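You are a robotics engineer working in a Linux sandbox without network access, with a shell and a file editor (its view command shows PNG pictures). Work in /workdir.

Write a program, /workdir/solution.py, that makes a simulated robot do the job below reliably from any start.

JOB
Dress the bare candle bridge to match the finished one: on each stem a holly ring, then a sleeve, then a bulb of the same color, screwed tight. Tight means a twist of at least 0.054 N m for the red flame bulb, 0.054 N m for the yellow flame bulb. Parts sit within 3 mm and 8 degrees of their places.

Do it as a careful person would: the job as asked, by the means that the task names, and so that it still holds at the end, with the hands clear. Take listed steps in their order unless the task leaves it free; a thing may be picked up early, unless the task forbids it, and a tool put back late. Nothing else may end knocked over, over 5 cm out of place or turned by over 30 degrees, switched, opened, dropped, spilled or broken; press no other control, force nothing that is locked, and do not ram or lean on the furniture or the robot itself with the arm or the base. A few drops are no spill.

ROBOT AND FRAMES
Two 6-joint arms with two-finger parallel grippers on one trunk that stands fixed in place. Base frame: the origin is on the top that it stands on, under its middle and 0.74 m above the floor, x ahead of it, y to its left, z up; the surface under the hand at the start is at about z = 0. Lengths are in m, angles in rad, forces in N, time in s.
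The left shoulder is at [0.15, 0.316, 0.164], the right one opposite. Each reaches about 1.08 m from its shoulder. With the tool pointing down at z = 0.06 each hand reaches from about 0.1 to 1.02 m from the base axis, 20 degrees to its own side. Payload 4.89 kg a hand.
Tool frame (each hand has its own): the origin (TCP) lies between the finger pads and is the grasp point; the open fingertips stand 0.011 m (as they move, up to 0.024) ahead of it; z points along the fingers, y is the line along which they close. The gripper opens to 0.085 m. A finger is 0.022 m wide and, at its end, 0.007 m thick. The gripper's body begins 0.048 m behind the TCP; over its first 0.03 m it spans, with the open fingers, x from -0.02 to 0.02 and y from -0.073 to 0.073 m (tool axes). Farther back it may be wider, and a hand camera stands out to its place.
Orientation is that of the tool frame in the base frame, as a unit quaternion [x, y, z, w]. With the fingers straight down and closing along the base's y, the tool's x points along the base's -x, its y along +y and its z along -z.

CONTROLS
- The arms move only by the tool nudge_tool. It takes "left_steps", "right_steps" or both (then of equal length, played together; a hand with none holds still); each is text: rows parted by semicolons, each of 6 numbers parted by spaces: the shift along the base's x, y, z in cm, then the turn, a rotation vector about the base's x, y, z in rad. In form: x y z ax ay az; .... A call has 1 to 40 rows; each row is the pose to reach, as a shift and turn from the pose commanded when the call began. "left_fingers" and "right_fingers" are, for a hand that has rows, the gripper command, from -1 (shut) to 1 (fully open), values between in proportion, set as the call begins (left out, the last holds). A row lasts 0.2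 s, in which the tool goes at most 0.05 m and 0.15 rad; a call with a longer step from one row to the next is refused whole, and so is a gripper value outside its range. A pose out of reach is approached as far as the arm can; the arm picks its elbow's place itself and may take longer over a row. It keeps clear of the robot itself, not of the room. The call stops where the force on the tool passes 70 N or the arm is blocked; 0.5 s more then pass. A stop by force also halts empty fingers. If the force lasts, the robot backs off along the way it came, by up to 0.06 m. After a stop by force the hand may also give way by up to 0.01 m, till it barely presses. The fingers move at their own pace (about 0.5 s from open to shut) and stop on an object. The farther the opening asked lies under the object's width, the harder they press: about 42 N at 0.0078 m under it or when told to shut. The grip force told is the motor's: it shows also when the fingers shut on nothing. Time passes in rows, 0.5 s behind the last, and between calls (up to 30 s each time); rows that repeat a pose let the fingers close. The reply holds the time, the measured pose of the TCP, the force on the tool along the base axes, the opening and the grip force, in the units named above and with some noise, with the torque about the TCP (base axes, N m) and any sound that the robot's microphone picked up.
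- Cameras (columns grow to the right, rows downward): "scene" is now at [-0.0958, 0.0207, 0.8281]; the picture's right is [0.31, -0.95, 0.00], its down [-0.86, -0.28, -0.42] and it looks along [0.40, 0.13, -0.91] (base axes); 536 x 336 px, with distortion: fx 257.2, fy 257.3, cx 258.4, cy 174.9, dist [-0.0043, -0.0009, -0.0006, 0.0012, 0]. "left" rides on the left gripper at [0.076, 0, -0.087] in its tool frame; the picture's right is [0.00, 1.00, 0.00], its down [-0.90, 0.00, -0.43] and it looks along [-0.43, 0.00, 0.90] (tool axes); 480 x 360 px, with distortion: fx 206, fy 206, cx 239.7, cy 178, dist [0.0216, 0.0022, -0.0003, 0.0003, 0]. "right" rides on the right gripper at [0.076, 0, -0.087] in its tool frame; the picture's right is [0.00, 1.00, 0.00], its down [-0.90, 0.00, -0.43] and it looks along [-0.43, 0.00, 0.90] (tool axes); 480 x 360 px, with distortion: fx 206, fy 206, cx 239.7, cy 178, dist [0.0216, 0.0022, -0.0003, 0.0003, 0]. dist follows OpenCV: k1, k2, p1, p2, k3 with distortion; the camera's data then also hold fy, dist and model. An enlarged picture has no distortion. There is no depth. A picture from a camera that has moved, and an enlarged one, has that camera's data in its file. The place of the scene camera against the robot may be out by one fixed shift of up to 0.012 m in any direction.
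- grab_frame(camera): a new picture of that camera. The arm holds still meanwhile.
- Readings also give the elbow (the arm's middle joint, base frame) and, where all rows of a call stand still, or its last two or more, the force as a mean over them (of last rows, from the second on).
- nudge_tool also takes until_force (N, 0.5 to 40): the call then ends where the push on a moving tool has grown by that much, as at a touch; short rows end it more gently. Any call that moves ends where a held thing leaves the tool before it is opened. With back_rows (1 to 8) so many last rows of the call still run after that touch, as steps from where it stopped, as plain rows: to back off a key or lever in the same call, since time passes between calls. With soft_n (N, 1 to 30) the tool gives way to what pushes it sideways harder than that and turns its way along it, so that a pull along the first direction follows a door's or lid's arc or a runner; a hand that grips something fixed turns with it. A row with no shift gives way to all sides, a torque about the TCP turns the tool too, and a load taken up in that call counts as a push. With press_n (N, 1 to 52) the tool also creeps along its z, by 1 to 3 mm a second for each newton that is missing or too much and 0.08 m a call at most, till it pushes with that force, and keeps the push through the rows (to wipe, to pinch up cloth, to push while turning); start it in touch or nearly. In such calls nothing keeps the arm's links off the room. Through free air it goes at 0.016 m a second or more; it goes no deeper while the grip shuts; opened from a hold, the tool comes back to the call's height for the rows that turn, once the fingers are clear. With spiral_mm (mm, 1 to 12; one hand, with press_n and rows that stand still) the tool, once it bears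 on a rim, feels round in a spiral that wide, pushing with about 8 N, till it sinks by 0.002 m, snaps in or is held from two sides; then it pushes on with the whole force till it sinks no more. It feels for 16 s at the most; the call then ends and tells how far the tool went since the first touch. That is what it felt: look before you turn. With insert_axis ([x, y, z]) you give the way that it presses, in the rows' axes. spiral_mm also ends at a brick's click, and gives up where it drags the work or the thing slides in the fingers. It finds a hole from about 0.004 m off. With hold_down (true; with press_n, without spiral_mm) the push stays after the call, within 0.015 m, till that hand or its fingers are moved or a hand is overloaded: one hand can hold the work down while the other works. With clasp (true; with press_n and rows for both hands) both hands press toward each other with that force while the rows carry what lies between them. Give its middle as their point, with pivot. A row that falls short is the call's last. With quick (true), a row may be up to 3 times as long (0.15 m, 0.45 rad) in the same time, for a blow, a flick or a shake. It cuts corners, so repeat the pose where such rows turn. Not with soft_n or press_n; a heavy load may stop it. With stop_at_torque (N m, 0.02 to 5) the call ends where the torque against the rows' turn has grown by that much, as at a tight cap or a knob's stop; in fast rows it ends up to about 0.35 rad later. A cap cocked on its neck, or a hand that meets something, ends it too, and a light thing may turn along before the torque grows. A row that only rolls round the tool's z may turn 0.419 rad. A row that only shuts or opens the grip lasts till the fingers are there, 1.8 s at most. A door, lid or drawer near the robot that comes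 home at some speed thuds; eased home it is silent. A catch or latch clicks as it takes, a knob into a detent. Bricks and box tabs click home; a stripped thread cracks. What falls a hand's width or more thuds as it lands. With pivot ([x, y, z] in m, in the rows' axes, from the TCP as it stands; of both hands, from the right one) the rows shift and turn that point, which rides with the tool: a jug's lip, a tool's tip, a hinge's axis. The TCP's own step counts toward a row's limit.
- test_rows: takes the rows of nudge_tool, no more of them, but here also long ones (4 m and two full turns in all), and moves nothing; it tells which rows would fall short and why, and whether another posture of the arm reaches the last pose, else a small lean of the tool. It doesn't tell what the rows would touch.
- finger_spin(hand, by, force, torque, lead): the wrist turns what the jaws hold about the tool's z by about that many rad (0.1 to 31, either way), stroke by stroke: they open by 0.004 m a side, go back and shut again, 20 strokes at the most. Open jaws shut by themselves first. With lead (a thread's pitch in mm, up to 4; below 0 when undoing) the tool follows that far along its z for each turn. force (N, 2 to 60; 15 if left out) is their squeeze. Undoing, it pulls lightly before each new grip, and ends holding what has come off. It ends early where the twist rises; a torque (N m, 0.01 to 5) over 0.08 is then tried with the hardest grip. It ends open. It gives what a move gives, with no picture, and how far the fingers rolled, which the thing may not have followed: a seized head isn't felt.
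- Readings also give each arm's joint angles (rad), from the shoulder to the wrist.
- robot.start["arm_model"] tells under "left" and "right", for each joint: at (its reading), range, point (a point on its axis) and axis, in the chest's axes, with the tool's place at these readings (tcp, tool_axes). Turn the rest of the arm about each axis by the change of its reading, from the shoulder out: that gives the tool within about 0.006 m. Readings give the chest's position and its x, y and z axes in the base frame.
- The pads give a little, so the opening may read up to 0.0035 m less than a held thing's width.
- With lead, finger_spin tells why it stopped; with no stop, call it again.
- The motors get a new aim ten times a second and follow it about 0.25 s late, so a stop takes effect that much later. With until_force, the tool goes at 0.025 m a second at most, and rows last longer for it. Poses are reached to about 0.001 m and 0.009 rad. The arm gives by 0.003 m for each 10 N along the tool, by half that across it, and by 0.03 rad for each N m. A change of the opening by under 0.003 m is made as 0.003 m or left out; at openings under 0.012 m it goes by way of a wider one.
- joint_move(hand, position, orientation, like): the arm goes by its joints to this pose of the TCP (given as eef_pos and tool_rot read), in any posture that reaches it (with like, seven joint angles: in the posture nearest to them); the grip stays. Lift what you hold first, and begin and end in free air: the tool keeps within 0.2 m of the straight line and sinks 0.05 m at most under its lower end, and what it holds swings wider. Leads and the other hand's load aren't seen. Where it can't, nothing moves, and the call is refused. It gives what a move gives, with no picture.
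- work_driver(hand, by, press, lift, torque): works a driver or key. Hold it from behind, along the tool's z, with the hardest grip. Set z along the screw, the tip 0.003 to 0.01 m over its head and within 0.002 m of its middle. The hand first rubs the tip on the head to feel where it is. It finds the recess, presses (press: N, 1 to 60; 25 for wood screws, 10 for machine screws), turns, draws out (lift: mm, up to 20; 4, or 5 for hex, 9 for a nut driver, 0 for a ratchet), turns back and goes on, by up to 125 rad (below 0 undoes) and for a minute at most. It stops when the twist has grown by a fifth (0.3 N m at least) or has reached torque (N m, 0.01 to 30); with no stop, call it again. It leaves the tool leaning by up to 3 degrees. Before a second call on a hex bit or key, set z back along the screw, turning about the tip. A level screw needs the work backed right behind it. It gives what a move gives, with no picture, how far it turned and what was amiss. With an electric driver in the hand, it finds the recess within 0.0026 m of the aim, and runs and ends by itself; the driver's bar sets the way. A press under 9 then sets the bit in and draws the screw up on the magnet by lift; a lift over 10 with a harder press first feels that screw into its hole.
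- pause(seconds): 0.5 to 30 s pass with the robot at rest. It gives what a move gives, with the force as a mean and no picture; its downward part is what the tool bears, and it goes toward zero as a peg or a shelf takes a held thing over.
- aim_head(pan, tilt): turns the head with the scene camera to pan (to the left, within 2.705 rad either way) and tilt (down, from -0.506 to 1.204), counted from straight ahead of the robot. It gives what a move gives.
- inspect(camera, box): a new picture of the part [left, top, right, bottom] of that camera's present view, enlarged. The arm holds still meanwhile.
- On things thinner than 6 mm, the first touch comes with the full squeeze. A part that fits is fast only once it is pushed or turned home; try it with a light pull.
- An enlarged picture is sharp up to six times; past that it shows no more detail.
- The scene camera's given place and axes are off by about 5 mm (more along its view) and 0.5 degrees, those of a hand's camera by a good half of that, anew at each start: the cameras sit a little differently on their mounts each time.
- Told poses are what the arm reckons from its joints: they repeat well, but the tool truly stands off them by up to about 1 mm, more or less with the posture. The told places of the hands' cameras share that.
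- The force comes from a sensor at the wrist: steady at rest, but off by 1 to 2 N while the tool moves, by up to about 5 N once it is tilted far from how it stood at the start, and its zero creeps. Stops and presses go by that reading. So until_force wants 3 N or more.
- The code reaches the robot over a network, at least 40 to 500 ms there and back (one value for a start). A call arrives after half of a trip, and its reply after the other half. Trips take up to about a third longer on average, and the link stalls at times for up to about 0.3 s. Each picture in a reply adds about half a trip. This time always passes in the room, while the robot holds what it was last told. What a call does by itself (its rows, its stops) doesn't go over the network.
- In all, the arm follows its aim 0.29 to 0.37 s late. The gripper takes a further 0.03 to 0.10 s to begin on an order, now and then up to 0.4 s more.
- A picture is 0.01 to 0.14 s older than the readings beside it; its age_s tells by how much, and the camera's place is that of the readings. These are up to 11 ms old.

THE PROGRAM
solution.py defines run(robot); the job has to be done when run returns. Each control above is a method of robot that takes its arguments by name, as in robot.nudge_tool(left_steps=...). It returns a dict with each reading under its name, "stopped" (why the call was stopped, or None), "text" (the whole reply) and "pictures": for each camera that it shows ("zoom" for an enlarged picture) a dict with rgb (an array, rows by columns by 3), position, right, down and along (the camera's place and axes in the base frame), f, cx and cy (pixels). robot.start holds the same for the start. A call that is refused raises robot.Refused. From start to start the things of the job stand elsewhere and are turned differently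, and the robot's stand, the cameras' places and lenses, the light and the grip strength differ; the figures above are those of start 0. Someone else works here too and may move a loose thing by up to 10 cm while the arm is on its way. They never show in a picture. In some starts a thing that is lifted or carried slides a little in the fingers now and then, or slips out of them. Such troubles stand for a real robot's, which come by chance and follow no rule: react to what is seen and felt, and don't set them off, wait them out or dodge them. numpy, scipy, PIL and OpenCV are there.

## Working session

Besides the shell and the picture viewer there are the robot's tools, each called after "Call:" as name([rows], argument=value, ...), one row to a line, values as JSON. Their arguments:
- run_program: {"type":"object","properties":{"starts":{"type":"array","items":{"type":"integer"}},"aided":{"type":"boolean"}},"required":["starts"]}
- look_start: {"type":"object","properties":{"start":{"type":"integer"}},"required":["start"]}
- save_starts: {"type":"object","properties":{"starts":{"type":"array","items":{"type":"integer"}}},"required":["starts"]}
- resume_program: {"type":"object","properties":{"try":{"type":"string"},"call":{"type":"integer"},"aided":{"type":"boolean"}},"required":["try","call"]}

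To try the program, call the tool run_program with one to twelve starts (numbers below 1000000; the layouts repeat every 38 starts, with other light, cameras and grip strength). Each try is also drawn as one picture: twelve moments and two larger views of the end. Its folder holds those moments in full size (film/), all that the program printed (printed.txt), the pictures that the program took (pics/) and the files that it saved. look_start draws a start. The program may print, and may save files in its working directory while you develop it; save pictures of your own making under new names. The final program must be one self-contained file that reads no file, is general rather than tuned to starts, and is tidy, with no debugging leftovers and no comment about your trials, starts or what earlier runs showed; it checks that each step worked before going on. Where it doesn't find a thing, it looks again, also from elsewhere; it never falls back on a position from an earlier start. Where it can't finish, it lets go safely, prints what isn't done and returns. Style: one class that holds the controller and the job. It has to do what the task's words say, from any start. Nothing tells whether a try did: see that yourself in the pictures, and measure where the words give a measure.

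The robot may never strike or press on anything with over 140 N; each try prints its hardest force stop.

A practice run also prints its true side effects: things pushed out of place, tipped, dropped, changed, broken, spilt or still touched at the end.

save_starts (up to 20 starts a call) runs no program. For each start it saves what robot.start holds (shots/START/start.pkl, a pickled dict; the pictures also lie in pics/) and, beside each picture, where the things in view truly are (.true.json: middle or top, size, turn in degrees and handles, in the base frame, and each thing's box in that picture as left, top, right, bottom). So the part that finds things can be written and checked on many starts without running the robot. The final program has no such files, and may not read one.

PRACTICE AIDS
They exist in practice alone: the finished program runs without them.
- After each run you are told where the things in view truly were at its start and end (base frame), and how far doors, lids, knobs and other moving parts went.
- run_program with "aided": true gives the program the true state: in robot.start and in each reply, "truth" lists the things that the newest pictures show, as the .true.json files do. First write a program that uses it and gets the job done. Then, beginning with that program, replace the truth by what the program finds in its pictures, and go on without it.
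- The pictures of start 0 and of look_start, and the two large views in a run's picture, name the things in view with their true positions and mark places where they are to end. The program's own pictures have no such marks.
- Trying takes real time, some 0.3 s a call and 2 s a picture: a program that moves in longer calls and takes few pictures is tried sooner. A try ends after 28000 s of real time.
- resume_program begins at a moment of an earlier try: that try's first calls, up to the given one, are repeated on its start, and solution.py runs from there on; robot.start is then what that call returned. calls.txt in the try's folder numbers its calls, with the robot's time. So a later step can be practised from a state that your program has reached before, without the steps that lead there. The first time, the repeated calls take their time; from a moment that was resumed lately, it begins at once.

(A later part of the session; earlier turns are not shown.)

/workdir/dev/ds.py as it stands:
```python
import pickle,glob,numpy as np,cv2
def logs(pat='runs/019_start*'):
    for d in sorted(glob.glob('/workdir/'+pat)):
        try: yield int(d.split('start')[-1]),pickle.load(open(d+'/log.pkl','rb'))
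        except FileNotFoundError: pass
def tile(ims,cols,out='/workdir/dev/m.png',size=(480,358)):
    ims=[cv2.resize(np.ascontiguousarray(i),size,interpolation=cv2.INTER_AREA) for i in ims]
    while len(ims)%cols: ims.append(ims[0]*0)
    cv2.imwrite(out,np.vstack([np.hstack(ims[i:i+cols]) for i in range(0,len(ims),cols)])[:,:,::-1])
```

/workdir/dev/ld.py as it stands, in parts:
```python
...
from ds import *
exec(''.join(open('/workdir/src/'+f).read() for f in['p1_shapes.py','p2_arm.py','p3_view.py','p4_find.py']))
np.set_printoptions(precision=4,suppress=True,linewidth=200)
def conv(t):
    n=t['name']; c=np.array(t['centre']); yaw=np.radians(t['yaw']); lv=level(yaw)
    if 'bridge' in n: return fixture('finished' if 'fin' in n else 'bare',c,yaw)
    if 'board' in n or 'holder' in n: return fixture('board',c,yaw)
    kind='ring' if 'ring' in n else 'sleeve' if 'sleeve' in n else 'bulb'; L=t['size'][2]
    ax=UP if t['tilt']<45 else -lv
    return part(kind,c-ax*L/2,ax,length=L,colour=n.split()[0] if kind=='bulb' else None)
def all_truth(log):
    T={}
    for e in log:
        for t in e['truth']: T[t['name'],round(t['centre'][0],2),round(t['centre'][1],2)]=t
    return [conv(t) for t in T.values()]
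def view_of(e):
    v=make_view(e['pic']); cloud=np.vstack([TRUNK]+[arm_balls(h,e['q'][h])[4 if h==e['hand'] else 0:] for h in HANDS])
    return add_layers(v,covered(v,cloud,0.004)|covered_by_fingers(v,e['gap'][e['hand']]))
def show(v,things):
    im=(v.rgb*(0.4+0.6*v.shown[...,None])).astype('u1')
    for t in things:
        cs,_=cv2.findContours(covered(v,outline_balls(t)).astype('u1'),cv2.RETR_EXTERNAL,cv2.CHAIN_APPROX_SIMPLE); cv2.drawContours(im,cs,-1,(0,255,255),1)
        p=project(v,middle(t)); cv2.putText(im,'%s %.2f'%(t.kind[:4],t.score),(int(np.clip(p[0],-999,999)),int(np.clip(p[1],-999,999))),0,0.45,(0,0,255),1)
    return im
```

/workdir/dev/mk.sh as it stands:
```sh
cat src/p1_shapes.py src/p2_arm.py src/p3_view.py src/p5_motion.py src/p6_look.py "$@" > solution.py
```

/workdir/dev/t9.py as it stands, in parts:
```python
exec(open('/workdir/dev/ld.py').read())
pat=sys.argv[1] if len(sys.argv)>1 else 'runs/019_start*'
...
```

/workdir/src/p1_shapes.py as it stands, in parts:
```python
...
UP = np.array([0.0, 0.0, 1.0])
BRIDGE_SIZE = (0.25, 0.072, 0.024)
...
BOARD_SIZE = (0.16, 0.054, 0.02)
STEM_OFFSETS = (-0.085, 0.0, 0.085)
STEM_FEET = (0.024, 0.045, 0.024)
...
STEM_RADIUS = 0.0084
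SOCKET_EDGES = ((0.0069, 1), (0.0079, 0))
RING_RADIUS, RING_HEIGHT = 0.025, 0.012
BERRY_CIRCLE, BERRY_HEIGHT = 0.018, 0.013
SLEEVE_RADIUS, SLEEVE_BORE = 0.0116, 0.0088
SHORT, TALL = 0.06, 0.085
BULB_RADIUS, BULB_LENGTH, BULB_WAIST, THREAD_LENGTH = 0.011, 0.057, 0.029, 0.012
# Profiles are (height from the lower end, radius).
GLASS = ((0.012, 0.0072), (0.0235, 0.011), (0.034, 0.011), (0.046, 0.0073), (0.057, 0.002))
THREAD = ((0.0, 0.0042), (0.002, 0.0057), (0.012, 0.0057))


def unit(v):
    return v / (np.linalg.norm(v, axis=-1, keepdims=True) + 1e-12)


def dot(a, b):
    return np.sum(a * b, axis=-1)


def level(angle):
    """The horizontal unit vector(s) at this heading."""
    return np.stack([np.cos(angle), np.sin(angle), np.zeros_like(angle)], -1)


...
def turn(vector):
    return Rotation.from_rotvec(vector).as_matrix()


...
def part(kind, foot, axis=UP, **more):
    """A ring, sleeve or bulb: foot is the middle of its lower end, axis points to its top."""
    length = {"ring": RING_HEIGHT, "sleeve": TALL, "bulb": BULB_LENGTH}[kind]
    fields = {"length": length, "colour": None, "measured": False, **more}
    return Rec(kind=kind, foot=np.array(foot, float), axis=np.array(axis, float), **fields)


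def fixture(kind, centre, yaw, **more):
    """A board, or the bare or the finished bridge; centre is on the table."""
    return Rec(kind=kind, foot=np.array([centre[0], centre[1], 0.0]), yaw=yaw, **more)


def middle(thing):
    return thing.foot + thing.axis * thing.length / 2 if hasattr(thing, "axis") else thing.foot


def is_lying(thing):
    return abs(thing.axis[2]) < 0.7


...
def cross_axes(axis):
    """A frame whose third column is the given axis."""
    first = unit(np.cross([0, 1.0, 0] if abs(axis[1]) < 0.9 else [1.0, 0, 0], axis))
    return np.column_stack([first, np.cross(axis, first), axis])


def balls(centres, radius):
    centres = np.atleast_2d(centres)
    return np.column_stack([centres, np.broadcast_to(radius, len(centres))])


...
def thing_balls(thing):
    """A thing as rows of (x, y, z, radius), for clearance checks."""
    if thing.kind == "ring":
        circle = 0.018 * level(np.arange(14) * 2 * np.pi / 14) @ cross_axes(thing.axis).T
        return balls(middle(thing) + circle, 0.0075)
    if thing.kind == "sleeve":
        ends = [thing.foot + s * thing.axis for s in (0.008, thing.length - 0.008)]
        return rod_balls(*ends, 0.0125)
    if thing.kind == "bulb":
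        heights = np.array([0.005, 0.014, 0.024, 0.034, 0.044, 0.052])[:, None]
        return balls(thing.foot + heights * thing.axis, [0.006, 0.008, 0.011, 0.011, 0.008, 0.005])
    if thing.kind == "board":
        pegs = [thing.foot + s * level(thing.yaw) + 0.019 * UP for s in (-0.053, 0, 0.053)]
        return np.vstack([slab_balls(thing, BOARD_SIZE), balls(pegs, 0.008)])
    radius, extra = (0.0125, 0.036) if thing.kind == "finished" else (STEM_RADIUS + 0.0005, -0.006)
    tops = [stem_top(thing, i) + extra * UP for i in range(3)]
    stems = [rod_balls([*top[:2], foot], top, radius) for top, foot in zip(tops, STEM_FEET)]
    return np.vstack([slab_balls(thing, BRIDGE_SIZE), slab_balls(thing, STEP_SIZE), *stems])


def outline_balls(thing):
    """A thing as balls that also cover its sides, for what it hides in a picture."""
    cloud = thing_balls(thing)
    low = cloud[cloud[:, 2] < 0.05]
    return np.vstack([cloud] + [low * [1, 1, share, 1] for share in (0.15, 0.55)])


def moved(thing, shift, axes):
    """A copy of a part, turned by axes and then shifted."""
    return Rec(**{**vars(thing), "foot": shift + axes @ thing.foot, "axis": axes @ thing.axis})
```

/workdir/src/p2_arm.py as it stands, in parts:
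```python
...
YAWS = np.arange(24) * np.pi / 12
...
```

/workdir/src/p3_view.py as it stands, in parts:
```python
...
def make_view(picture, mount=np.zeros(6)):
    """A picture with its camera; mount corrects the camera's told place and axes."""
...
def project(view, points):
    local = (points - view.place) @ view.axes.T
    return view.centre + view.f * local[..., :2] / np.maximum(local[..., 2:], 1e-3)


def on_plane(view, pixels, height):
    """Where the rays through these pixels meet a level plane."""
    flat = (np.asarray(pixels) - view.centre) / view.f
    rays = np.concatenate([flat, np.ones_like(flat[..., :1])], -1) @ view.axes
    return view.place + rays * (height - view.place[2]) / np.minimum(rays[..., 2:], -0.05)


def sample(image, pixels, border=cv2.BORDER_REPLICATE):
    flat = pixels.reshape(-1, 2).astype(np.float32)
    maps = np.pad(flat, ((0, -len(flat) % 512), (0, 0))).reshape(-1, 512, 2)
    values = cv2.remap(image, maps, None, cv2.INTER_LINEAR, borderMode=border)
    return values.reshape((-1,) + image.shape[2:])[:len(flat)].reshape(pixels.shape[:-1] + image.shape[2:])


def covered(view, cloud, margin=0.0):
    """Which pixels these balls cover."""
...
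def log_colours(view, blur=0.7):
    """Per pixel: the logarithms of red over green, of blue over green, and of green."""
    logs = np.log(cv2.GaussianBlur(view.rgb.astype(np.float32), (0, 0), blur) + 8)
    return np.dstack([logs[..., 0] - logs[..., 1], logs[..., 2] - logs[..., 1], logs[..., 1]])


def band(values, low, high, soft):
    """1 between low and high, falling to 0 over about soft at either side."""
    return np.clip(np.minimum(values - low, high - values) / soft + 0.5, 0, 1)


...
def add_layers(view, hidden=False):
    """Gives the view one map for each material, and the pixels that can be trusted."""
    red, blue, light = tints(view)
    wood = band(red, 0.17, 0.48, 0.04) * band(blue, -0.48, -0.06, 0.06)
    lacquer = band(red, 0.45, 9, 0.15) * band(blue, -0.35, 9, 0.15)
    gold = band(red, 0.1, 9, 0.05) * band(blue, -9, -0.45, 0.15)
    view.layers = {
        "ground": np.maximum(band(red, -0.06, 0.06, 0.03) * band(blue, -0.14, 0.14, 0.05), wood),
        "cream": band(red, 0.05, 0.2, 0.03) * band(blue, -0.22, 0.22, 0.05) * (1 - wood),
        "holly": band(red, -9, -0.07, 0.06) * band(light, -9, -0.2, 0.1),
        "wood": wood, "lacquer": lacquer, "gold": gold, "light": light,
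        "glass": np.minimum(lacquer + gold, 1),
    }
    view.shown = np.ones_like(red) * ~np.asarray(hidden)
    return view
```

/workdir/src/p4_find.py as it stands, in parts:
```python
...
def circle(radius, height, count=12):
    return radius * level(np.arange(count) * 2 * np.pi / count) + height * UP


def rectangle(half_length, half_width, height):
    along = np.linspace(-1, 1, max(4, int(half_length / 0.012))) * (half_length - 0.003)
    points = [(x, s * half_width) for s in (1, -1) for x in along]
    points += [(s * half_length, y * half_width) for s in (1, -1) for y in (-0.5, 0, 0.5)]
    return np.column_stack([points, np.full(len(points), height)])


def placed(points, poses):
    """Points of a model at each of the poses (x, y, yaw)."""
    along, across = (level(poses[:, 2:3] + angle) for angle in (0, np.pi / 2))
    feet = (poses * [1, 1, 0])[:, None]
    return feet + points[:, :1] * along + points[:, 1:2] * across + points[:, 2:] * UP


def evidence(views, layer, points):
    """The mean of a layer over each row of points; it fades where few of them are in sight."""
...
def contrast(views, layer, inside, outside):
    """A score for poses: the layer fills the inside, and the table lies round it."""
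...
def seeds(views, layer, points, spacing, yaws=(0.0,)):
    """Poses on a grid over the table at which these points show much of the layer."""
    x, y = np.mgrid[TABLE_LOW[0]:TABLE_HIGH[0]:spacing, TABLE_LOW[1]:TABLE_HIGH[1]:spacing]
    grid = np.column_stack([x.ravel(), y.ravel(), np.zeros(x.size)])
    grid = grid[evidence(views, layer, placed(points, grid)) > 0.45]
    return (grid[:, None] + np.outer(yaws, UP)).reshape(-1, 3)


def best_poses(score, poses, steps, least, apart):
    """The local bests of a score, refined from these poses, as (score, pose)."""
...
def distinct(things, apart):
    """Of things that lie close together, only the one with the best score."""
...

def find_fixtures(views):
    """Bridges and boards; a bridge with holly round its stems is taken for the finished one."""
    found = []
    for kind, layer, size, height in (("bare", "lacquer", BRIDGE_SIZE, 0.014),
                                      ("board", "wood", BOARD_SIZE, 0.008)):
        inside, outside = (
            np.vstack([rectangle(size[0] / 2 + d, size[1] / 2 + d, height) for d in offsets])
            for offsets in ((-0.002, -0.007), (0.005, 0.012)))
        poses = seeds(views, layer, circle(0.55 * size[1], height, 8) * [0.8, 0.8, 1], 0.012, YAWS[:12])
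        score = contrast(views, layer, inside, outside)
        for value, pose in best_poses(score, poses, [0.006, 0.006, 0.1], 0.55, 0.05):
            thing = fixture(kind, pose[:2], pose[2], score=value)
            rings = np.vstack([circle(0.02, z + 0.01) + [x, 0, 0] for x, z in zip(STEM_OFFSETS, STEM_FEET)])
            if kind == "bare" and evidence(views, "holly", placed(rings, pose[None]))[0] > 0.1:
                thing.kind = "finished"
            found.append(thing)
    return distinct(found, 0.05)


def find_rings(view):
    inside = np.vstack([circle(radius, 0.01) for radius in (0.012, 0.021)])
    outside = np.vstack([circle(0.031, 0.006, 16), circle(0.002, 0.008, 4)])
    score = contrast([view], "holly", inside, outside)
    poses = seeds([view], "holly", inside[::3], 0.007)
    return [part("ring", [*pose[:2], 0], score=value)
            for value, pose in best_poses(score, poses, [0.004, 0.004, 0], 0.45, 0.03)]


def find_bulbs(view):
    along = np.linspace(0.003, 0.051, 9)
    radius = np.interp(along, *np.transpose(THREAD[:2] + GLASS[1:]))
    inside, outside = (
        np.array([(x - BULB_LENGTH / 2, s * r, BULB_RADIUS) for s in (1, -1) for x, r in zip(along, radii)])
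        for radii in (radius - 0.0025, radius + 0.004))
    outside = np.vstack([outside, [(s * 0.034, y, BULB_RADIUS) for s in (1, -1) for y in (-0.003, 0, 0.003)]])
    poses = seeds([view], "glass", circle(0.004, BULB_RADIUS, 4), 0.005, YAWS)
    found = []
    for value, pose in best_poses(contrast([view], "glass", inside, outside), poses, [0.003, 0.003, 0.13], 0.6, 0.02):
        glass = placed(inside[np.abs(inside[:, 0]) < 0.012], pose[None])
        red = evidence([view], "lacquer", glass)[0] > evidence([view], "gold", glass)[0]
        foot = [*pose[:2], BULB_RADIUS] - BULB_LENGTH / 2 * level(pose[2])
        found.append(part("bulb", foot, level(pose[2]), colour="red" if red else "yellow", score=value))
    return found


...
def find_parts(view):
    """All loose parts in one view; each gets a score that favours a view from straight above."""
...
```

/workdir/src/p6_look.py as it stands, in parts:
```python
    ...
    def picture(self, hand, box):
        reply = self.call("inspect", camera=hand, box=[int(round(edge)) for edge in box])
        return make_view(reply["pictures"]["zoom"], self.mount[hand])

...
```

View /workdir/dev/m.png

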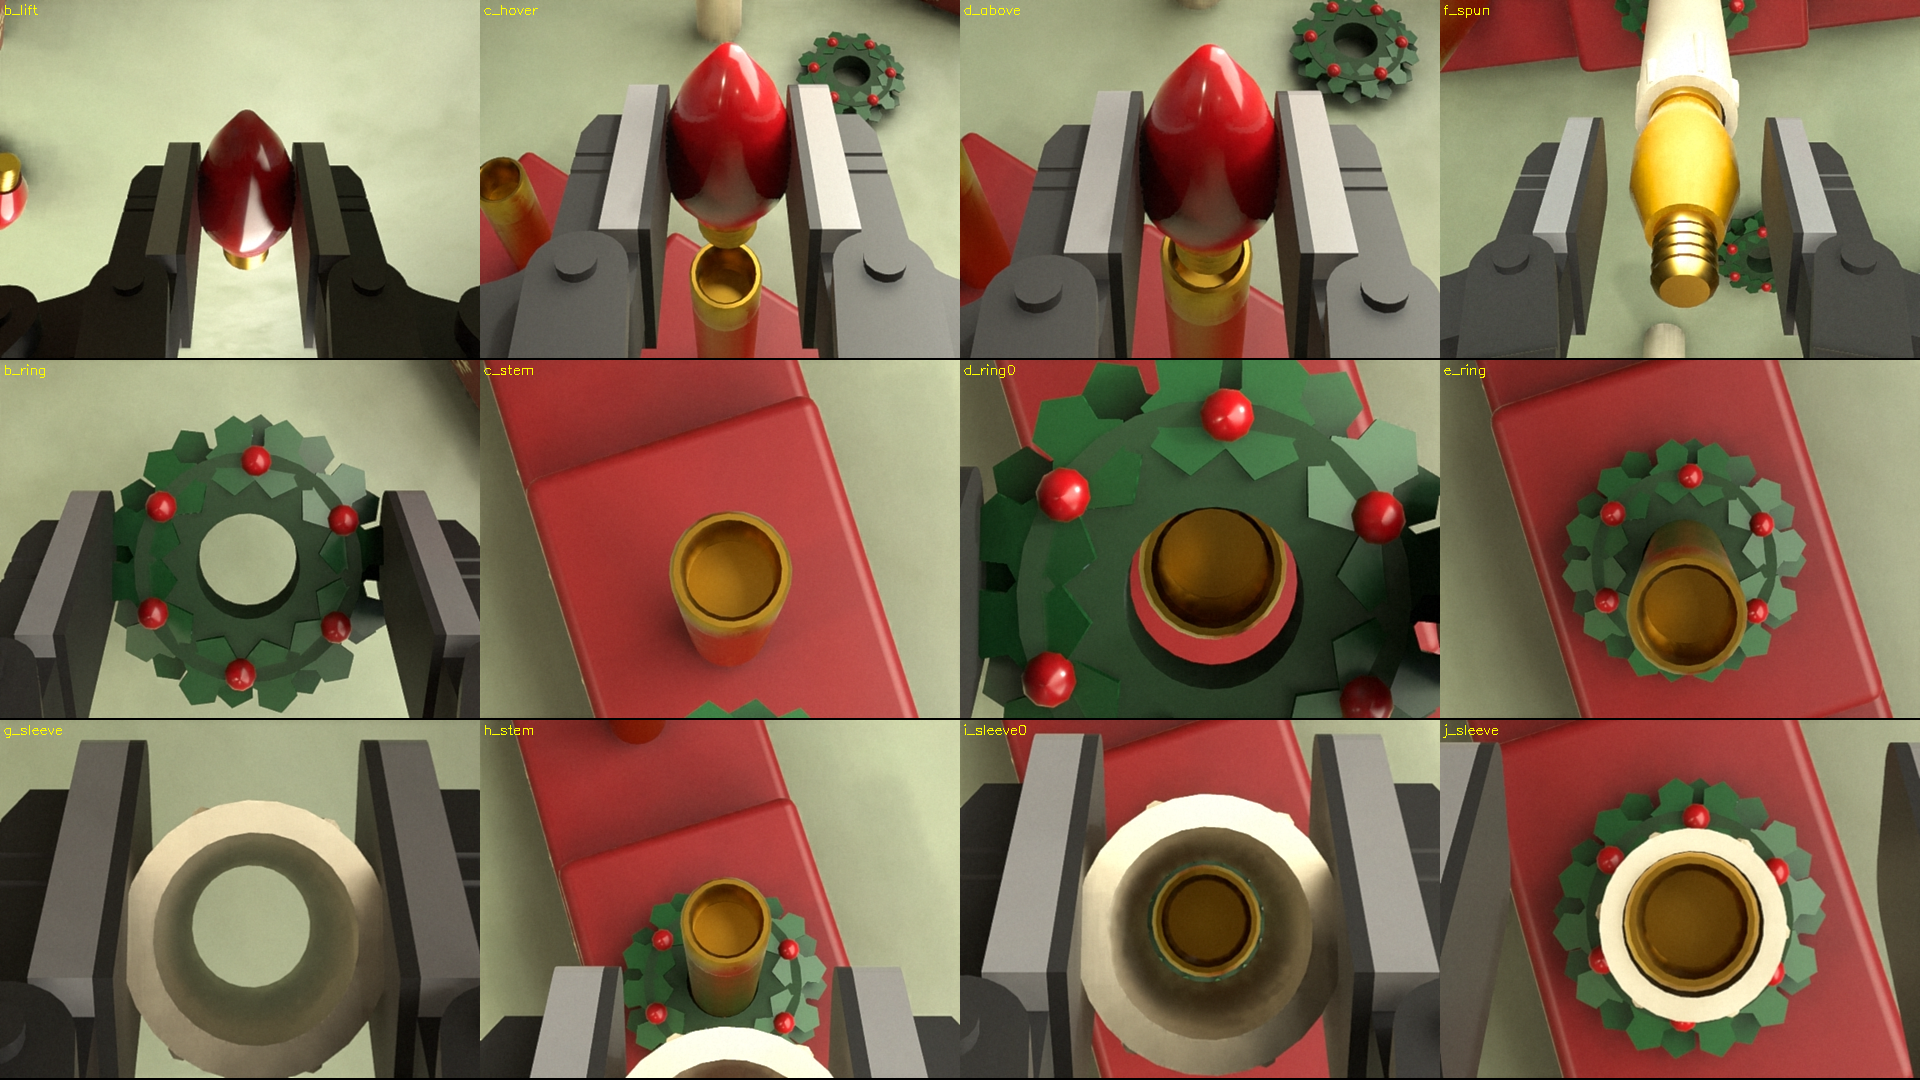

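```bash
cd /workdir && python3 - <<'E'
import re
s=open('src/p1_shapes.py').read()
s=s.replace('''SOCKET_EDGES = ((0.0069, 1), (0.0079, 0))
''','''SOCKET_BORE, SOCKET_RIM = 0.0069, 0.0079
''')
s=s.replace('''BERRY_CIRCLE, BERRY_HEIGHT = 0.018, 0.013
''','''BERRY_RADIUS, BERRY_CIRCLE, BERRY_HEIGHT = 0.0023, 0.0182, 0.013
''')
s=s.replace('''BULB_RADIUS, BULB_LENGTH, BULB_WAIST, THREAD_LENGTH = 0.011, 0.057, 0.029, 0.012
# Profiles are (height from the lower end, radius).
GLASS = ((0.012, 0.0072), (0.0235, 0.011), (0.034, 0.011), (0.046, 0.0073), (0.057, 0.002))
THREAD = ((0.0, 0.0042), (0.002, 0.0057), (0.012, 0.0057))
''','''BULB_RADIUS, BULB_LENGTH, BULB_WAIST = 0.011, 0.057, 0.029
# Profiles are (height from the lower end, radius).
THREAD = ((0.0, 0.0035), (0.0025, 0.0056), (0.013, 0.0056))
NECK = ((0.013, 0.0073), (0.017, 0.0083))
GLASS = ((0.017, 0.0083), (0.024, 0.011), (0.034, 0.011), (0.046, 0.0073), (0.057, 0.0018))
''')
s=s.replace('''    """A ring, sleeve or bulb: foot is the middle of its lower end, axis points to its top."""
    length = {"ring": RING_HEIGHT, "sleeve": TALL, "bulb": BULB_LENGTH}[kind]
    fields = {"length": length, "colour": None, "measured": False, **more}
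    return Rec(kind=kind, foot=np.array(foot, float), axis=np.array(axis, float), **fields)
''','''    """A round thing: foot is the middle of its lower end, axis points to its top, mark across."""
    length = {"ring": RING_HEIGHT, "sleeve": TALL, "bulb": BULB_LENGTH, "socket": 0.0}[kind]
    mark = unit(np.cross([0, 1.0, 0] if abs(axis[1]) < 0.9 else [1.0, 0, 0], axis))
    fields = {"length": length, "colour": None, "mark": mark, **more}
    return Rec(kind=kind, foot=np.array(foot, float), axis=np.array(axis, float), **fields)
''')
s=re.sub(r'def cross_axes.*?\n\n\n','''def hoop(thing, height, radius, count=48):
    """Points on a circle round a part's axis."""
    across = level(np.arange(count) * 2 * np.pi / count)[:, :2]
    across = across @ [thing.mark, np.cross(thing.axis, thing.mark)]
    return thing.foot + height * thing.axis + radius * across


''',s,flags=re.S,count=1)
s=s.replace('''        circle = 0.018 * level(np.arange(14) * 2 * np.pi / 14) @ cross_axes(thing.axis).T
        return balls(middle(thing) + circle, 0.0075)
''','''        return balls(hoop(thing, RING_HEIGHT / 2, RING_RADIUS - 0.007, 14), 0.0075)
''')
s=s[:s.index('def moved')]+'''def changed(thing, **fields):
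    return Rec(**{**vars(thing), **fields})


def moved(thing, shift, axes=np.eye(3)):
    """A copy of a part, turned by axes and then shifted."""
    return changed(thing, foot=shift + axes @ thing.foot, axis=axes @ thing.axis, mark=axes @ thing.mark)


def turned(thing, axes):
    """A copy of a part, turned about its middle."""
    return moved(thing, middle(thing) - axes @ middle(thing), axes)


def flipped(thing):
    return turned(thing, turn(np.pi * thing.mark))


'''
open('src/p1_shapes.py','w').write(s)
s=open('src/p4_find.py').read()
s=s.replace("THREAD[:2] + GLASS[1:]","THREAD[:2] + GLASS")
open('src/p4_find.py','w').write(s)
E
cat > src/p4b_measure.py <<'E'
# ---------------------------------------------------------------- measuring things in close pictures

# How the logarithms of red, green and blue change outward across a clear edge of each sort.
ANY_CHANGE = np.zeros(3)
LIGHTER = np.array([2.0, 2.0, 0.5])
LESS_WARM = np.array([-2.5, 1.0, 1.5])
LESS_RED = np.array([-1.5, 1.5, 0.0])
LESS_CREAM = np.array([-14.0, 14.0, 0.0])


def convex_edge(view, corners, change):
    """Points along the outline of these corners, with its outward normals in the picture."""
    pixels = project(view, corners)
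    order = cv2.convexHull(pixels.astype(np.float32), returnPoints=False)[:, 0]
    order = np.append(order, order[0])
    sides = np.diff(pixels[order], axis=0)
    marks = np.concatenate([[0], np.cumsum(np.linalg.norm(sides, axis=1))])
    along = np.arange(0, marks[-1], 4.0)
    points = np.column_stack([np.interp(along, marks, c) for c in corners[order].T])
    normals = unit(sides[np.searchsorted(marks, along, "right") - 1] @ [[0, -1], [1, 0]])
    return Rec(points=points, pixels=project(view, points), normals=normals, change=change)


def outside_by(edge, pixels):
    return dot(pixels[:, None] - edge.pixels, edge.normals).max(1)


def edges_of(view, thing):
    """The edges that a part shows in a view, as rows of points, normals and colour changes."""

    def round_edge(profile, change):
        return convex_edge(view, np.vstack([hoop(thing, *row) for row in profile]), change)

    if thing.kind == "bulb":
        edges = [round_edge(profile, LESS_WARM) for profile in (THREAD, NECK, GLASS)]
        for edge in edges:
            edge.shown = np.all([outside_by(other, edge.pixels) > -0.5 for other in edges], axis=0)
    elif thing.kind == "ring":
        berries = hoop(thing, BERRY_HEIGHT, BERRY_CIRCLE, 6)
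        facing = BERRY_RADIUS * level(YAWS) @ view.axes
        edges = [convex_edge(view, berry + facing, LESS_RED) for berry in berries]
    elif thing.kind == "socket":
        edges = [round_edge([(0, SOCKET_BORE)], LIGHTER), round_edge([(0, SOCKET_RIM)], ANY_CHANGE)]
    elif unit(view.place - middle(thing)) @ thing.axis > 0.8:
        edges = [round_edge([(thing.length, SLEEVE_BORE)], LIGHTER),
                 round_edge([(thing.length, SLEEVE_RADIUS)], ANY_CHANGE),
                 round_edge([(0, SLEEVE_BORE + 0.0001)], ANY_CHANGE)]
        edges[2].shown = outside_by(edges[0], edges[2].pixels) < -3
    else:
        edges = [round_edge([(0, SLEEVE_RADIUS), (thing.length, SLEEVE_RADIUS)], LESS_CREAM)]
    rows = [np.hstack([e.points, e.normals, np.tile(e.change, (len(e.points), 1))])[getattr(e, "shown", ...)]
            for e in edges]
    return np.split(np.vstack(rows), [3, 5], axis=1)


def edge_strength(logs, pixels, normals, changes, width):
    """How clearly (up to 1) the expected edges lie at these pixels."""
    step = sample(logs, pixels + width * normals) - sample(logs, pixels - width * normals)
    return np.tanh(np.where(changes.any(-1), dot(step, changes), 2 * np.linalg.norm(step, axis=-1)))


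def shifts(*vectors):
    return [np.concatenate([v, np.zeros(3)]) for v in vectors]


def turns(*vectors):
    return [np.concatenate([np.zeros(3), v]) for v in vectors]


def displaced(points, centre, twists):
    """The points after each of the twists (a shift, and a turn about the centre)."""
    return (points - centre) @ turn(twists[:, 3:]).transpose(0, 2, 1) + centre + twists[:, None, :3]


def fit_edges(view, thing, wide, fine=()):
    """Moves a part till its edges match the picture; its score is the share that then does.

    wide and fine are the ways in which it may be off, each as large as is likely; along the wide
    ones it is searched for.
    """
    moves, centre = np.array([*wide, *fine]), middle(thing)
    colours = view.rgb.astype(np.float32)
    logs = np.log(colours + 15)
    millimetre = 0.001 * view.f / ((thing.foot - view.place) @ view.axes[2])

    def posed(amounts):
        twist = amounts @ moves
        return moved(turned(thing, turn(twist[3:])), twist[:3])

    count = round(5000 ** (1 / len(wide))) // 2 * 2 + 1
    grid = np.array(np.meshgrid(*[np.linspace(-2.5, 2.5, count)] * len(wide))).reshape(len(wide), -1).T
    grid = np.pad(grid, ((0, 0), (0, len(fine))))
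    points, normals, changes = (rows[::len(rows) // 90 + 1] for rows in edges_of(view, thing))
    blur = max(1.0, 2000 * millimetre * np.linalg.norm(moves[:len(wide), :3], axis=1).min(
        where=moves[:len(wide), :3].any(1), initial=1) / count)
    pixels = project(view, displaced(points, centre, grid @ moves))
    scores = edge_strength(cv2.GaussianBlur(logs, (0, 0), blur), pixels, normals, changes, blur).mean(-1)
    amounts = grid[np.argmax(scores - 0.002 * dot(grid, grid))]

    colours, logs = (cv2.GaussianBlur(image, (0, 0), 0.8) for image in (colours, logs))
    tolerance = max(0.6, 0.12 * millimetre)
    for reach in np.maximum(3 * tolerance, np.array([2.5, 1.5, 0.8, 0.5]) * blur):
        now = posed(amounts)
        points, normals, changes = edges_of(view, now)
        pixels, across = project(view, points), np.linspace(-reach, reach, 25)[:, None]
        line = pixels + across[..., None] * normals
        rise = np.linalg.norm(sample(colours, line + normals) - sample(colours, line - normals), axis=-1)
        strength = edge_strength(logs, line, normals, changes, 2.0)
        rise *= np.clip(strength / 0.2, 0, 1)
        peak = np.maximum(rise - 0.7 * rise.max(0), 0) * (np.abs(across - across[rise.argmax(0), 0]) < 2.1)
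        offsets = (peak * across).sum(0) / (peak.sum(0) + 1e-9)
        found = (rise.max(0) > 4) & (np.abs(offsets) < 0.9 * reach)
        slopes = 100 * dot(project(view, displaced(points, middle(now), moves / 100)) - pixels, normals)
        step = np.zeros(len(moves))
        for spread in np.geomspace(reach, tolerance, 6):
            weights = found / (spread**2 + (step @ slopes - offsets) ** 2) * 40 / len(found)
            step = np.linalg.solve((slopes * weights) @ slopes.T + np.eye(len(moves)),
                                   slopes @ (weights * offsets) - amounts)
        amounts = amounts + step
    return changed(posed(amounts), score=np.mean(found & (np.abs(step @ slopes - offsets) < 1.5 * tolerance)))


def at_height(view, thing, point, height):
    """The part, slid along the line of sight till this point of it has the given height."""
    return moved(thing, on_plane(view, project(view, point), height) - point)


def measure_socket(view, top, doubt=0.003):
    ray = unit(top - view.place)
    socket = fit_edges(view, part("socket", top), shifts(*doubt * np.eye(3)[:2]), shifts(0.002 * ray))
    return at_height(view, socket, socket.foot, top[2])


def drips(view, sleeve, start):
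    """How strongly a lying sleeve is streaked along its length, from this height on."""
    across = unit(np.cross(sleeve.axis, view.place - sleeve.foot))
    angles = np.linspace(-0.95, 0.95, 48)[:, None, None]
    surface = SLEEVE_RADIUS * (np.sin(angles) * across + np.cos(angles) * np.cross(across, sleeve.axis))
    points = sleeve.foot + surface + np.linspace(start, start + 0.008, 12)[:, None] * sleeve.axis
    shades = sample(log_colours(view)[..., 2], project(view, points)).mean(1)
    return np.std(shades[4:] + shades[:-4] - 2 * shades[2:-2])


def measure_loose(view, thing, doubt=0.004, sure=False):
    """The pose of a part on the table; unless sure, also which way round or how long it is."""
    sideways, ray = shifts(*doubt * np.eye(3)[:2]), unit(middle(thing) - view.place)
    if thing.kind == "ring":
        return fit_edges(view, thing, sideways + turns(0.21 * UP), shifts(0.001 * ray) + turns(*0.02 * np.eye(3)[:2]))
    if is_lying(thing):
        wide = sideways + turns(30 * doubt * UP)
        fine = shifts(0.0005 * ray) + turns(0.02 * unit(np.cross(UP, thing.axis)))
        guesses = [thing]
        if not sure and thing.kind == "bulb":
            guesses.append(flipped(thing))
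        elif not sure:
            other = SHORT + TALL - thing.length
            guesses.append(changed(thing, length=other, foot=middle(thing) - other / 2 * thing.axis))
        best = max((fit_edges(view, guess, wide, fine) for guess in guesses), key=lambda t: t.score)
        if not sure and thing.kind == "sleeve" and drips(view, best, 0.002) > drips(view, flipped(best), 0.002):
            return flipped(best)
        return best
    top = thing.foot + thing.length * thing.axis
    ray = unit(top - view.place)
    tilts = turns(*0.004 * np.eye(3)[:2])
    if sure:
        return fit_edges(view, thing, sideways, shifts(0.001 * ray) + tilts)
    best = fit_edges(view, thing, sideways + shifts(0.013 * ray), tilts)
    top = best.foot + best.length * best.axis
    length = SHORT if top[2] < (SHORT + TALL) / 2 + 0.005 else TALL
    return changed(best, length=length, foot=top - length * best.axis)


def measure_held(view, thing):
    """The pose of a part that may have slid between the fingers."""
    x, y, z = view.tool_axes.T
    wide = shifts(0.003 * x, 0.003 * z) + turns(0.06 * y)
    return fit_edges(view, thing, wide, shifts(0.001 * y) + turns(0.02 * x, 0.02 * z))


E
sed -i "s/'p4_find.py'\]/'p4_find.py','p4b_measure.py']/" dev/ld.py
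cat >> dev/ld.py <<'E'
def drawn(v,t,txt=''):
    im=v.rgb.copy()
    for p in project(v,edges_of(v,t)[0]): cv2.circle(im,tuple(int(round(np.clip(a,-999,999)*8)) for a in p),6,(0,255,255),-1,cv2.LINE_AA,3)
    cv2.putText(im,txt,(3,16),0,0.55,(0,0,255),2); return im
E
cat > dev/t10.py <<'E'
exec(open('/workdir/dev/ld.py').read())
rng=np.random.default_rng(0); ims=[]
for s,log in logs():
    for e in log:
        if not e['tag'].startswith('close'): continue
        v=make_view(e['pic']); kind=e['tag'].split()[1]
        t=min([conv(t) for t in e['truth'] if kind in t['name'] and 'holder' not in t['name']],key=lambda t:np.linalg.norm(project(v,middle(t))-[240,179]))
        out=[]; t0=time.time()
        for k in range(4):
            g=moved(turned(t,turn(UP*rng.normal()*0.08)),rng.normal(size=3)*[0.002,0.002,0])
            if k%2 and is_lying(g): g=flipped(g)
            if k>1 and kind=='sleeve':
                L=SHORT+TALL-g.length
                g=changed(g,length=L,foot=middle(g)-L/2*g.axis) if is_lying(g) else changed(g,length=L)
            out.append(measure_loose(v,g))
        m=out[0]; C=np.array([middle(o) for o in out])
        ex=''
        if kind=='bulb': ex='flip %.2f'%measure_loose(v,flipped(m),sure=True).score
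        if kind=='sleeve' and is_lying(t): ex='drips %.4f %.4f'%(drips(v,m,0.002),drips(v,flipped(m),0.002))
        print(s,kind,'err',np.round(1000*(middle(m)-middle(t)),1),'spread %.2f'%(1000*np.ptp(C,axis=0).max()),'tilt %.1f'%np.degrees(np.arccos(np.clip(m.axis@t.axis,-1,1))),'same' if all(o.axis@m.axis>0.99 and o.length==t.length for o in out) else 'DIFFER',np.round([o.score for o in out],2),ex)
        ims.append(drawn(v,m,'%d %.2f'%(s,m.score)))
print(time.time()-t0)
tile(ims[:24],6,size=(320,238))
E
python3 dev/t10.py
```

```text
1 bulb err [ 0.9 -1.5  1.4] spread 0.73 tilt 1.0 same [0.32 0.32 0.44 0.47] flip 0.34
1 sleeve err [-0.3 -1.2  7.2] spread 0.09 tilt 0.2 same [1.   0.99 0.87 0.88] 
1 ring err [ 0.  -1.1  1.8] spread 0.03 tilt 0.7 same [0.4  0.43 0.42 0.42] 
12 ring err [-0.1  1.3  0.8] spread 0.22 tilt 1.0 same [0.28 0.3  0.31 0.27] 
19 bulb err [-1.4 -0.4  0.4] spread 0.00 tilt 0.6 same [0.84 0.84 0.84 0.84] flip 0.44
19 sleeve err [-0.8 -0.5  2.3] spread 0.28 tilt 0.2 same [0.91 0.91 0.77 0.76] 
2 bulb err [-1.7 -1.5  0.2] spread 0.00 tilt 0.4 same [0.88 0.88 0.88 0.87] flip 0.33
2 bulb err [-1.7 -1.5 -0.9] spread 0.01 tilt 0.9 same [0.64 0.65 0.65 0.64] flip 0.44
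2 sleeve err [-2.2  0.2  2.4] spread 0.18 tilt 0.3 same [0.97 0.98 0.85 0.85] 
2 ring err [-2.3 -0.8  1.1] spread 0.42 tilt 0.8 same [0.47 0.39 0.52 0.52] 
22 bulb err [-1.6  3.8  0.1] spread 0.05 tilt 0.4 same [0.63 0.65 0.66 0.64] flip 0.43
22 sleeve err [1.9 3.1 5.7] spread 0.15 tilt 0.1 same [0.95 0.94 0.81 0.8 ] 
22 ring err [1.9 3.8 1.1] spread 0.39 tilt 0.9 same [0.47 0.33 0.44 0.3 ] 
23 sleeve err [ 0.9  1.6 -0. ] spread 8.16 tilt 4.8 DIFFER [0.01 0.02 0.02 0.02] drips 0.0056 0.0064
23 bulb err [-1.6 -2.2 -0.4] spread 0.00 tilt 0.3 same [0.81 0.82 0.82 0.82] flip 0.40
23 bulb err [-1.7 -1.1 -1.3] spread 0.14 tilt 0.7 same [0.58 0.6  0.58 0.58] flip 0.53
23 sleeve err [-1.4 -1.6  0.8] spread 0.15 tilt 0.2 same [0.91 0.91 0.82 0.8 ] 
23 ring err [-2.5 -1.8  1.2] spread 0.42 tilt 0.7 same [0.46 0.28 0.24 0.3 ] 
29 sleeve err [-0.7 -1.9  0. ] spread 3.49 tilt 3.6 DIFFER [0.02 0.02 0.02 0.03] drips 0.0038 0.0049
29 bulb err [-1.8 -1.5  1.3] spread 0.00 tilt 0.3 same [0.75 0.75 0.75 0.75] flip 0.35
29 bulb err [-2.5 -0.3  0. ] spread 0.03 tilt 0.0 same [0.68 0.68 0.67 0.68] flip 0.34
29 sleeve err [-3.6  2.6  0. ] spread 16.53 tilt 0.2 DIFFER [0.01 0.05 0.   0.02] drips 0.0037 0.0041
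29 ring err [-1.5 -2.6  0.7] spread 0.22 tilt 0.9 same [0.34 0.34 0.34 0.34] 
33 sleeve err [-0.3 -0.  -0. ] spread 4.59 tilt 167.5 same [0.02 0.04 0.02 0.04] drips 0.0031 0.0148
33 bulb err [ 0.3 -1.5 -0.1] spread 0.01 tilt 0.6 same [0.73 0.73 0.74 0.73] flip 0.38
33 bulb err [-0.  -0.9 -0.8] spread 0.00 tilt 0.7 same [0.78 0.78 0.78 0.78] flip 0.47
33 sleeve err [ 0.9 -0.3  1.3] spread 0.12 tilt 0.0 same [0.93 0.95 0.8  0.81] 
33 ring err [ 0.2 -0.5  1. ] spread 0.42 tilt 1.0 same [0.42 0.42 0.37 0.49] 
35 sleeve err [ 7.1 -0.9 -0. ] spread 10.06 tilt 178.9 DIFFER [0.02 0.04 0.02 0.02] drips 0.0045 0.0075
35 bulb err [ 2.1 -3.   0.1] spread 11.96 tilt 17.9 DIFFER [0.13 0.19 0.14 0.19] flip 0.10
35 sleeve err [-0.4  3.4  5.9] spread 0.11 tilt 0.2 same [0.96 0.95 0.82 0.81] 
4 sleeve err [ 3.   1.9 -0. ] spread 5.36 tilt 3.8 DIFFER [0.06 0.03 0.08 0.04] drips 0.0067 0.0067
4 bulb err [-3.8  0.7  0.7] spread 1.64 tilt 1.4 DIFFER [0.43 0.42 0.43 0.61] flip 0.38
4 bulb err [-1.9  2.2  1.2] spread 0.29 tilt 0.6 same [0.47 0.49 0.72 0.59] flip 0.40
4 sleeve err [ 0.5  2.1 10.1] spread 0.09 tilt 0.0 same [0.97 0.97 0.83 0.85] 
7 bulb err [-1.1  4.4 -1.2] spread 0.01 tilt 0.6 same [0.41 0.41 0.41 0.41] flip 0.29
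7 sleeve err [1.8 4.8 0.9] spread 0.17 tilt 0.2 same [0.96 0.97 0.84 0.86] 
9 sleeve err [-1.9  1.2  0. ] spread 14.43 tilt 0.4 DIFFER [0.01 0.1  0.02 0.02] drips 0.0036 0.0044
9 bulb err [-0.2  0.7  0.7] spread 0.00 tilt 0.4 same [0.81 0.81 0.81 0.81] flip 0.47
9 bulb err [-0.   0.4 -0.9] spread 0.02 tilt 0.5 same [0.64 0.63 0.65 0.63] flip 0.46
9 sleeve err [  2.6 -10.8  -0. ] spread 12.71 tilt 14.8 DIFFER [0.1  0.   0.02 0.01] drips 0.0039 0.0358
9 ring err [-0.4  0.8  0.9] spread 0.81 tilt 0.9 same [0.28 0.38 0.26 0.27] 
0.1885848045349121
```

View /workdir/dev/m.png

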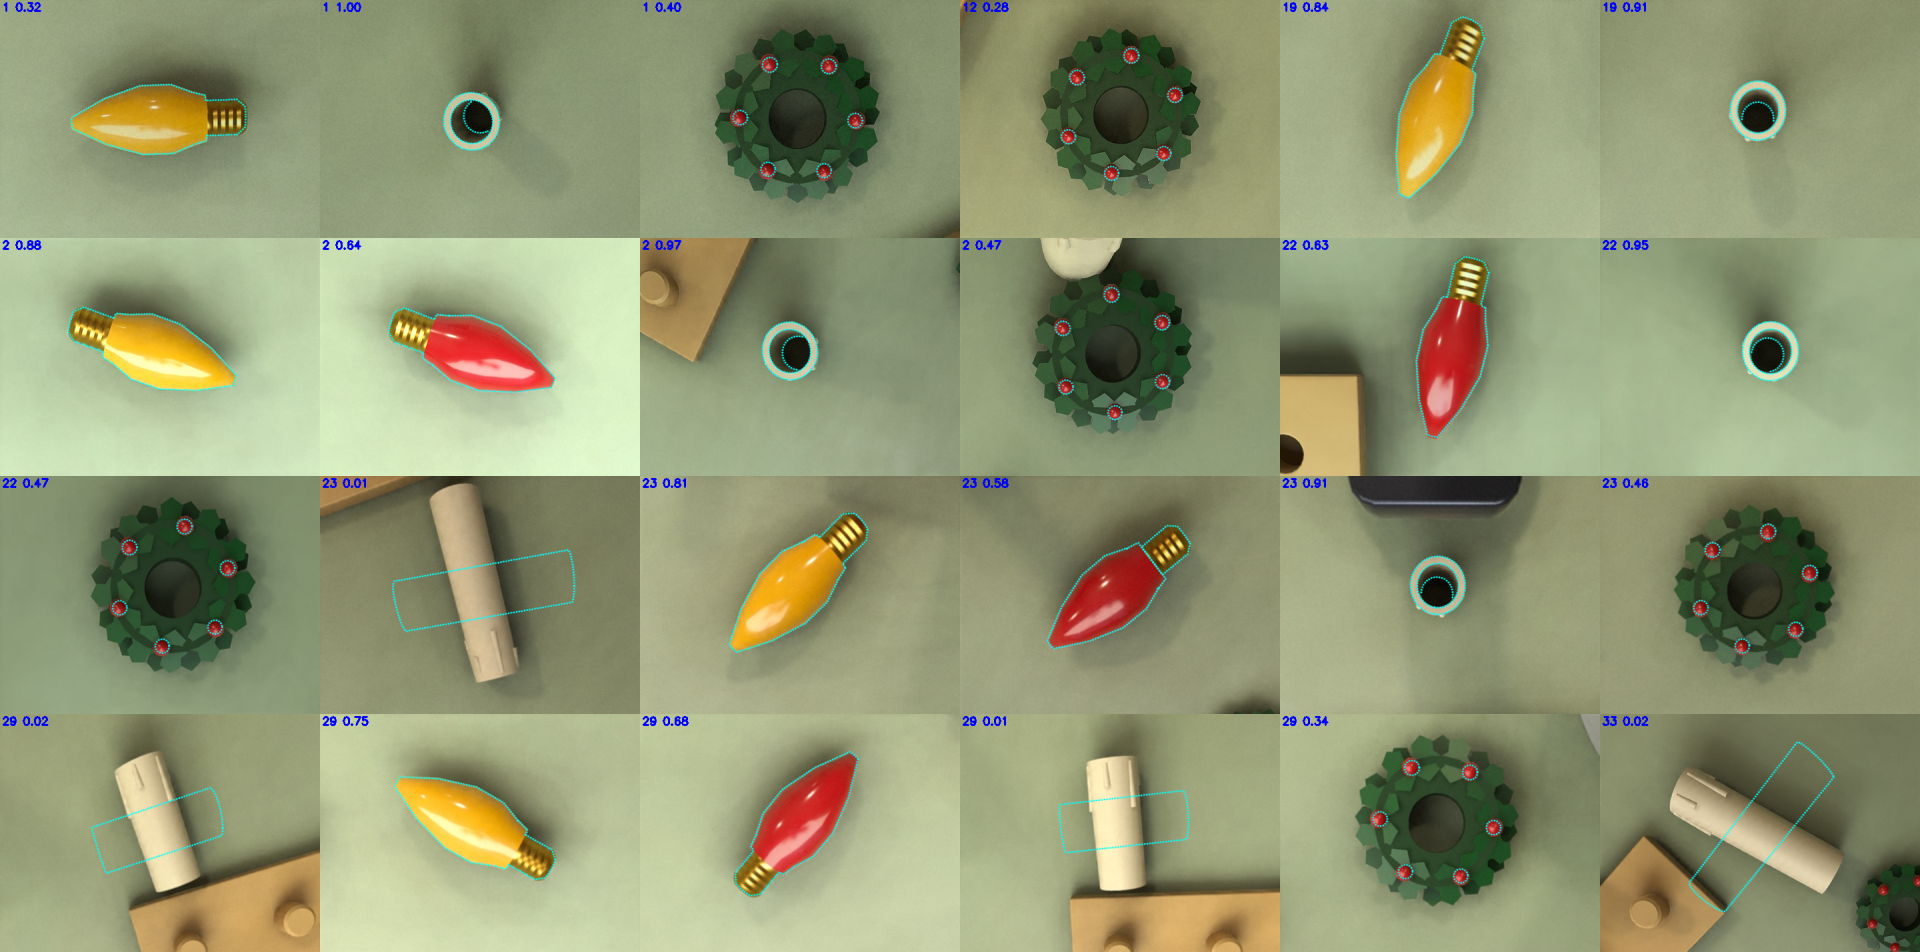

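```bash
cd /workdir && python3 - <<'E'
s=open('src/p4_find.py').read()
a=s.index('def find_fixtures'); b=s.index('def find_rings')
s=s[:a]+'''def find_fixtures(views):
    """Bridges and boards; a bridge with holly round its stems is taken for the finished one."""
    found = []
    rings = np.vstack([circle(0.02, z + 0.01) + [x, 0, 0] for x, z in zip(STEM_OFFSETS, STEM_FEET)])
    for kind, layer, size, height in (("bare", "bridge", BRIDGE_SIZE, 0.014),
                                      ("board", "wood", BOARD_SIZE, 0.008)):
        inside, outside = (
            np.vstack([rectangle(size[0] / 2 + d, size[1] / 2 + d, height) for d in offsets])
            for offsets in ((-0.002, -0.007), (0.005, 0.012)))
        poses = seeds(views, layer, circle(0.44 * size[1], height, 8), 0.012, YAWS[:12])
        score = contrast(views, layer, inside, outside)
        for value, pose in best_poses(score, poses, [0.006, 0.006, 0.1], 0.5, 0.05):
            holly = evidence(views, "holly", placed(rings, pose[None]))[0]
            name = "finished" if kind == "bare" and holly > 0.1 else kind
            found.append(fixture(name, pose[:2], pose[2], score=value))
    return distinct(found, 0.05)


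'''+s[b:]
open('src/p4_find.py','w').write(s)
s=open('src/p3_view.py').read()
s=s.replace('''    view.layers = {''','''    holly = band(red, -9, -0.07, 0.06) * band(light, -9, -0.2, 0.1)
    view.layers = {''').replace('''        "holly": band(red, -9, -0.07, 0.06) * band(light, -9, -0.2, 0.1),
        "wood": wood, "lacquer": lacquer, "gold": gold, "light": light,
        "glass": np.minimum(lacquer + gold, 1),''','''        "holly": holly, "wood": wood, "lacquer": lacquer, "gold": gold, "light": light,
        "glass": np.minimum(lacquer + gold, 1), "bridge": np.minimum(lacquer + 0.6 * holly, 1),''')
open('src/p3_view.py','w').write(s)
E
cat > dev/t9.py <<'E'
exec(open('/workdir/dev/ld.py').read())
pat=sys.argv[1] if len(sys.argv)>1 else 'runs/019_start*'
sc={}; fs={}; bad=[]; miss={}
for s,log in logs(pat):
    T=all_truth(log); V=[view_of(e) for e in log]; S=[v for v,e in zip(V,log) if e['tag']=='survey']
    F=find_fixtures(S); out=[]
    for t in T:
        if hasattr(t,'axis'): continue
        m=[f for f in F if f.kind==t.kind and np.linalg.norm(f.foot-t.foot)<0.03]
        out.append('%s %s'%(t.kind[:3],'MISSED' if not m else '%.2f/%.0f'%(m[0].score,1000*np.linalg.norm(m[0].foot-t.foot))))
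    print(s,len(F),*sorted(out))
    B=[f for f in T if f.kind in('bare','finished')]; wall=[f for f in B if f.kind=='finished'][0].foot[0]
    for i,(v,e) in enumerate(zip(V,log)):
        if e['tag'] not in('survey','local'): continue
        v.shown=v.shown*~covered(v,np.vstack([outline_balls(f) for f in B]),0.003)
        P=[p for p in find_parts(v) if middle(p)[0]<wall+0.07 and sample(v.shown,project(v,thing_balls(p)[:,:3])[None],cv2.BORDER_CONSTANT).min()>0.9]; flag=False
        for p in P:
            m=[t for t in T if t.kind==p.kind and np.linalg.norm((middle(t)-middle(p))[:2])<0.015 and is_lying(t)==is_lying(p) and t.colour==p.colour]
            (sc if m else fs).setdefault((p.kind,bool(is_lying(p))),[]).append(round(p.score/unit(v.place-middle(p))[2],2))
            flag|=not m
        for t in T:
            if hasattr(t,'axis') and sample(v.shown,project(v,middle(t)+np.vstack([circle(0.03,0),[0,0,0.04]]))[None],cv2.BORDER_CONSTANT).min()>0.9 and not any(p.kind==t.kind and np.linalg.norm((middle(t)-middle(p))[:2])<0.015 for p in P):
                miss[t.kind,is_lying(t)]=miss.get((t.kind,is_lying(t)),0)+1; flag=True; P.append(changed(t,score=-1))
        if flag: bad.append(show(v,P))
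for k,x in sc.items(): print(k,len(x),np.percentile(x,[0,5,25,50,100]),'false',sorted(map(float,fs.get(k,[]))),'miss',miss.get(k))
print(len(bad))
if bad: tile(bad[:16],4)
E
python3 dev/t9.py
```

```text
1 4 bar 0.81/2 boa 0.87/6 boa 0.97/4 fin 0.60/3
12 3 bar 0.82/3 boa 0.77/3 boa 0.91/2 fin MISSED
19 6 bar 0.91/2 boa 0.83/3 boa 0.98/3 fin 0.71/3
2 4 bar 0.90/2 boa 0.85/3 boa 0.96/2 fin 0.64/4
22 6 bar 0.94/6 boa 0.74/4 boa 0.91/2 fin 0.60/4
23 5 bar 0.88/1 boa 0.89/2 boa 0.95/3 fin MISSED
29 4 bar 0.84/2 boa 0.92/6 boa 0.97/4 fin 0.64/2
33 4 bar 0.86/3 boa 0.90/3 boa 0.90/3 fin 0.64/3
35 3 bar 0.75/1 boa 0.97/1 boa 0.98/3 fin MISSED
4 4 bar 0.70/6 boa 0.82/4 boa 0.96/6 fin 0.59/4
7 3 bar 0.81/4 boa 0.94/5 boa 1.00/2 fin MISSED
9 5 bar 0.89/1 boa 0.95/3 boa 0.98/1 fin 0.68/1
('ring', False) 105 [0.69 0.8  0.86 0.88 1.  ] false [] miss None
('bulb', True) 104 [0.62   0.8115 0.9175 0.97   1.    ] false [] miss None
('sleeve', False) 80 [0.77   0.8795 1.04   1.07   1.1   ] false [0.6, 0.61, 0.62, 0.62, 0.64, 0.66, 0.66, 0.66, 0.82, 0.85, 0.96] miss None
('sleeve', True) 23 [0.67  0.693 0.875 1.    1.   ] false [0.67, 0.67, 0.69, 0.73, 0.73, 0.73, 0.74, 0.75, 0.76, 0.78, 0.79, 0.79, 0.9, 0.97, 1.0, 1.0] miss 4
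25
```

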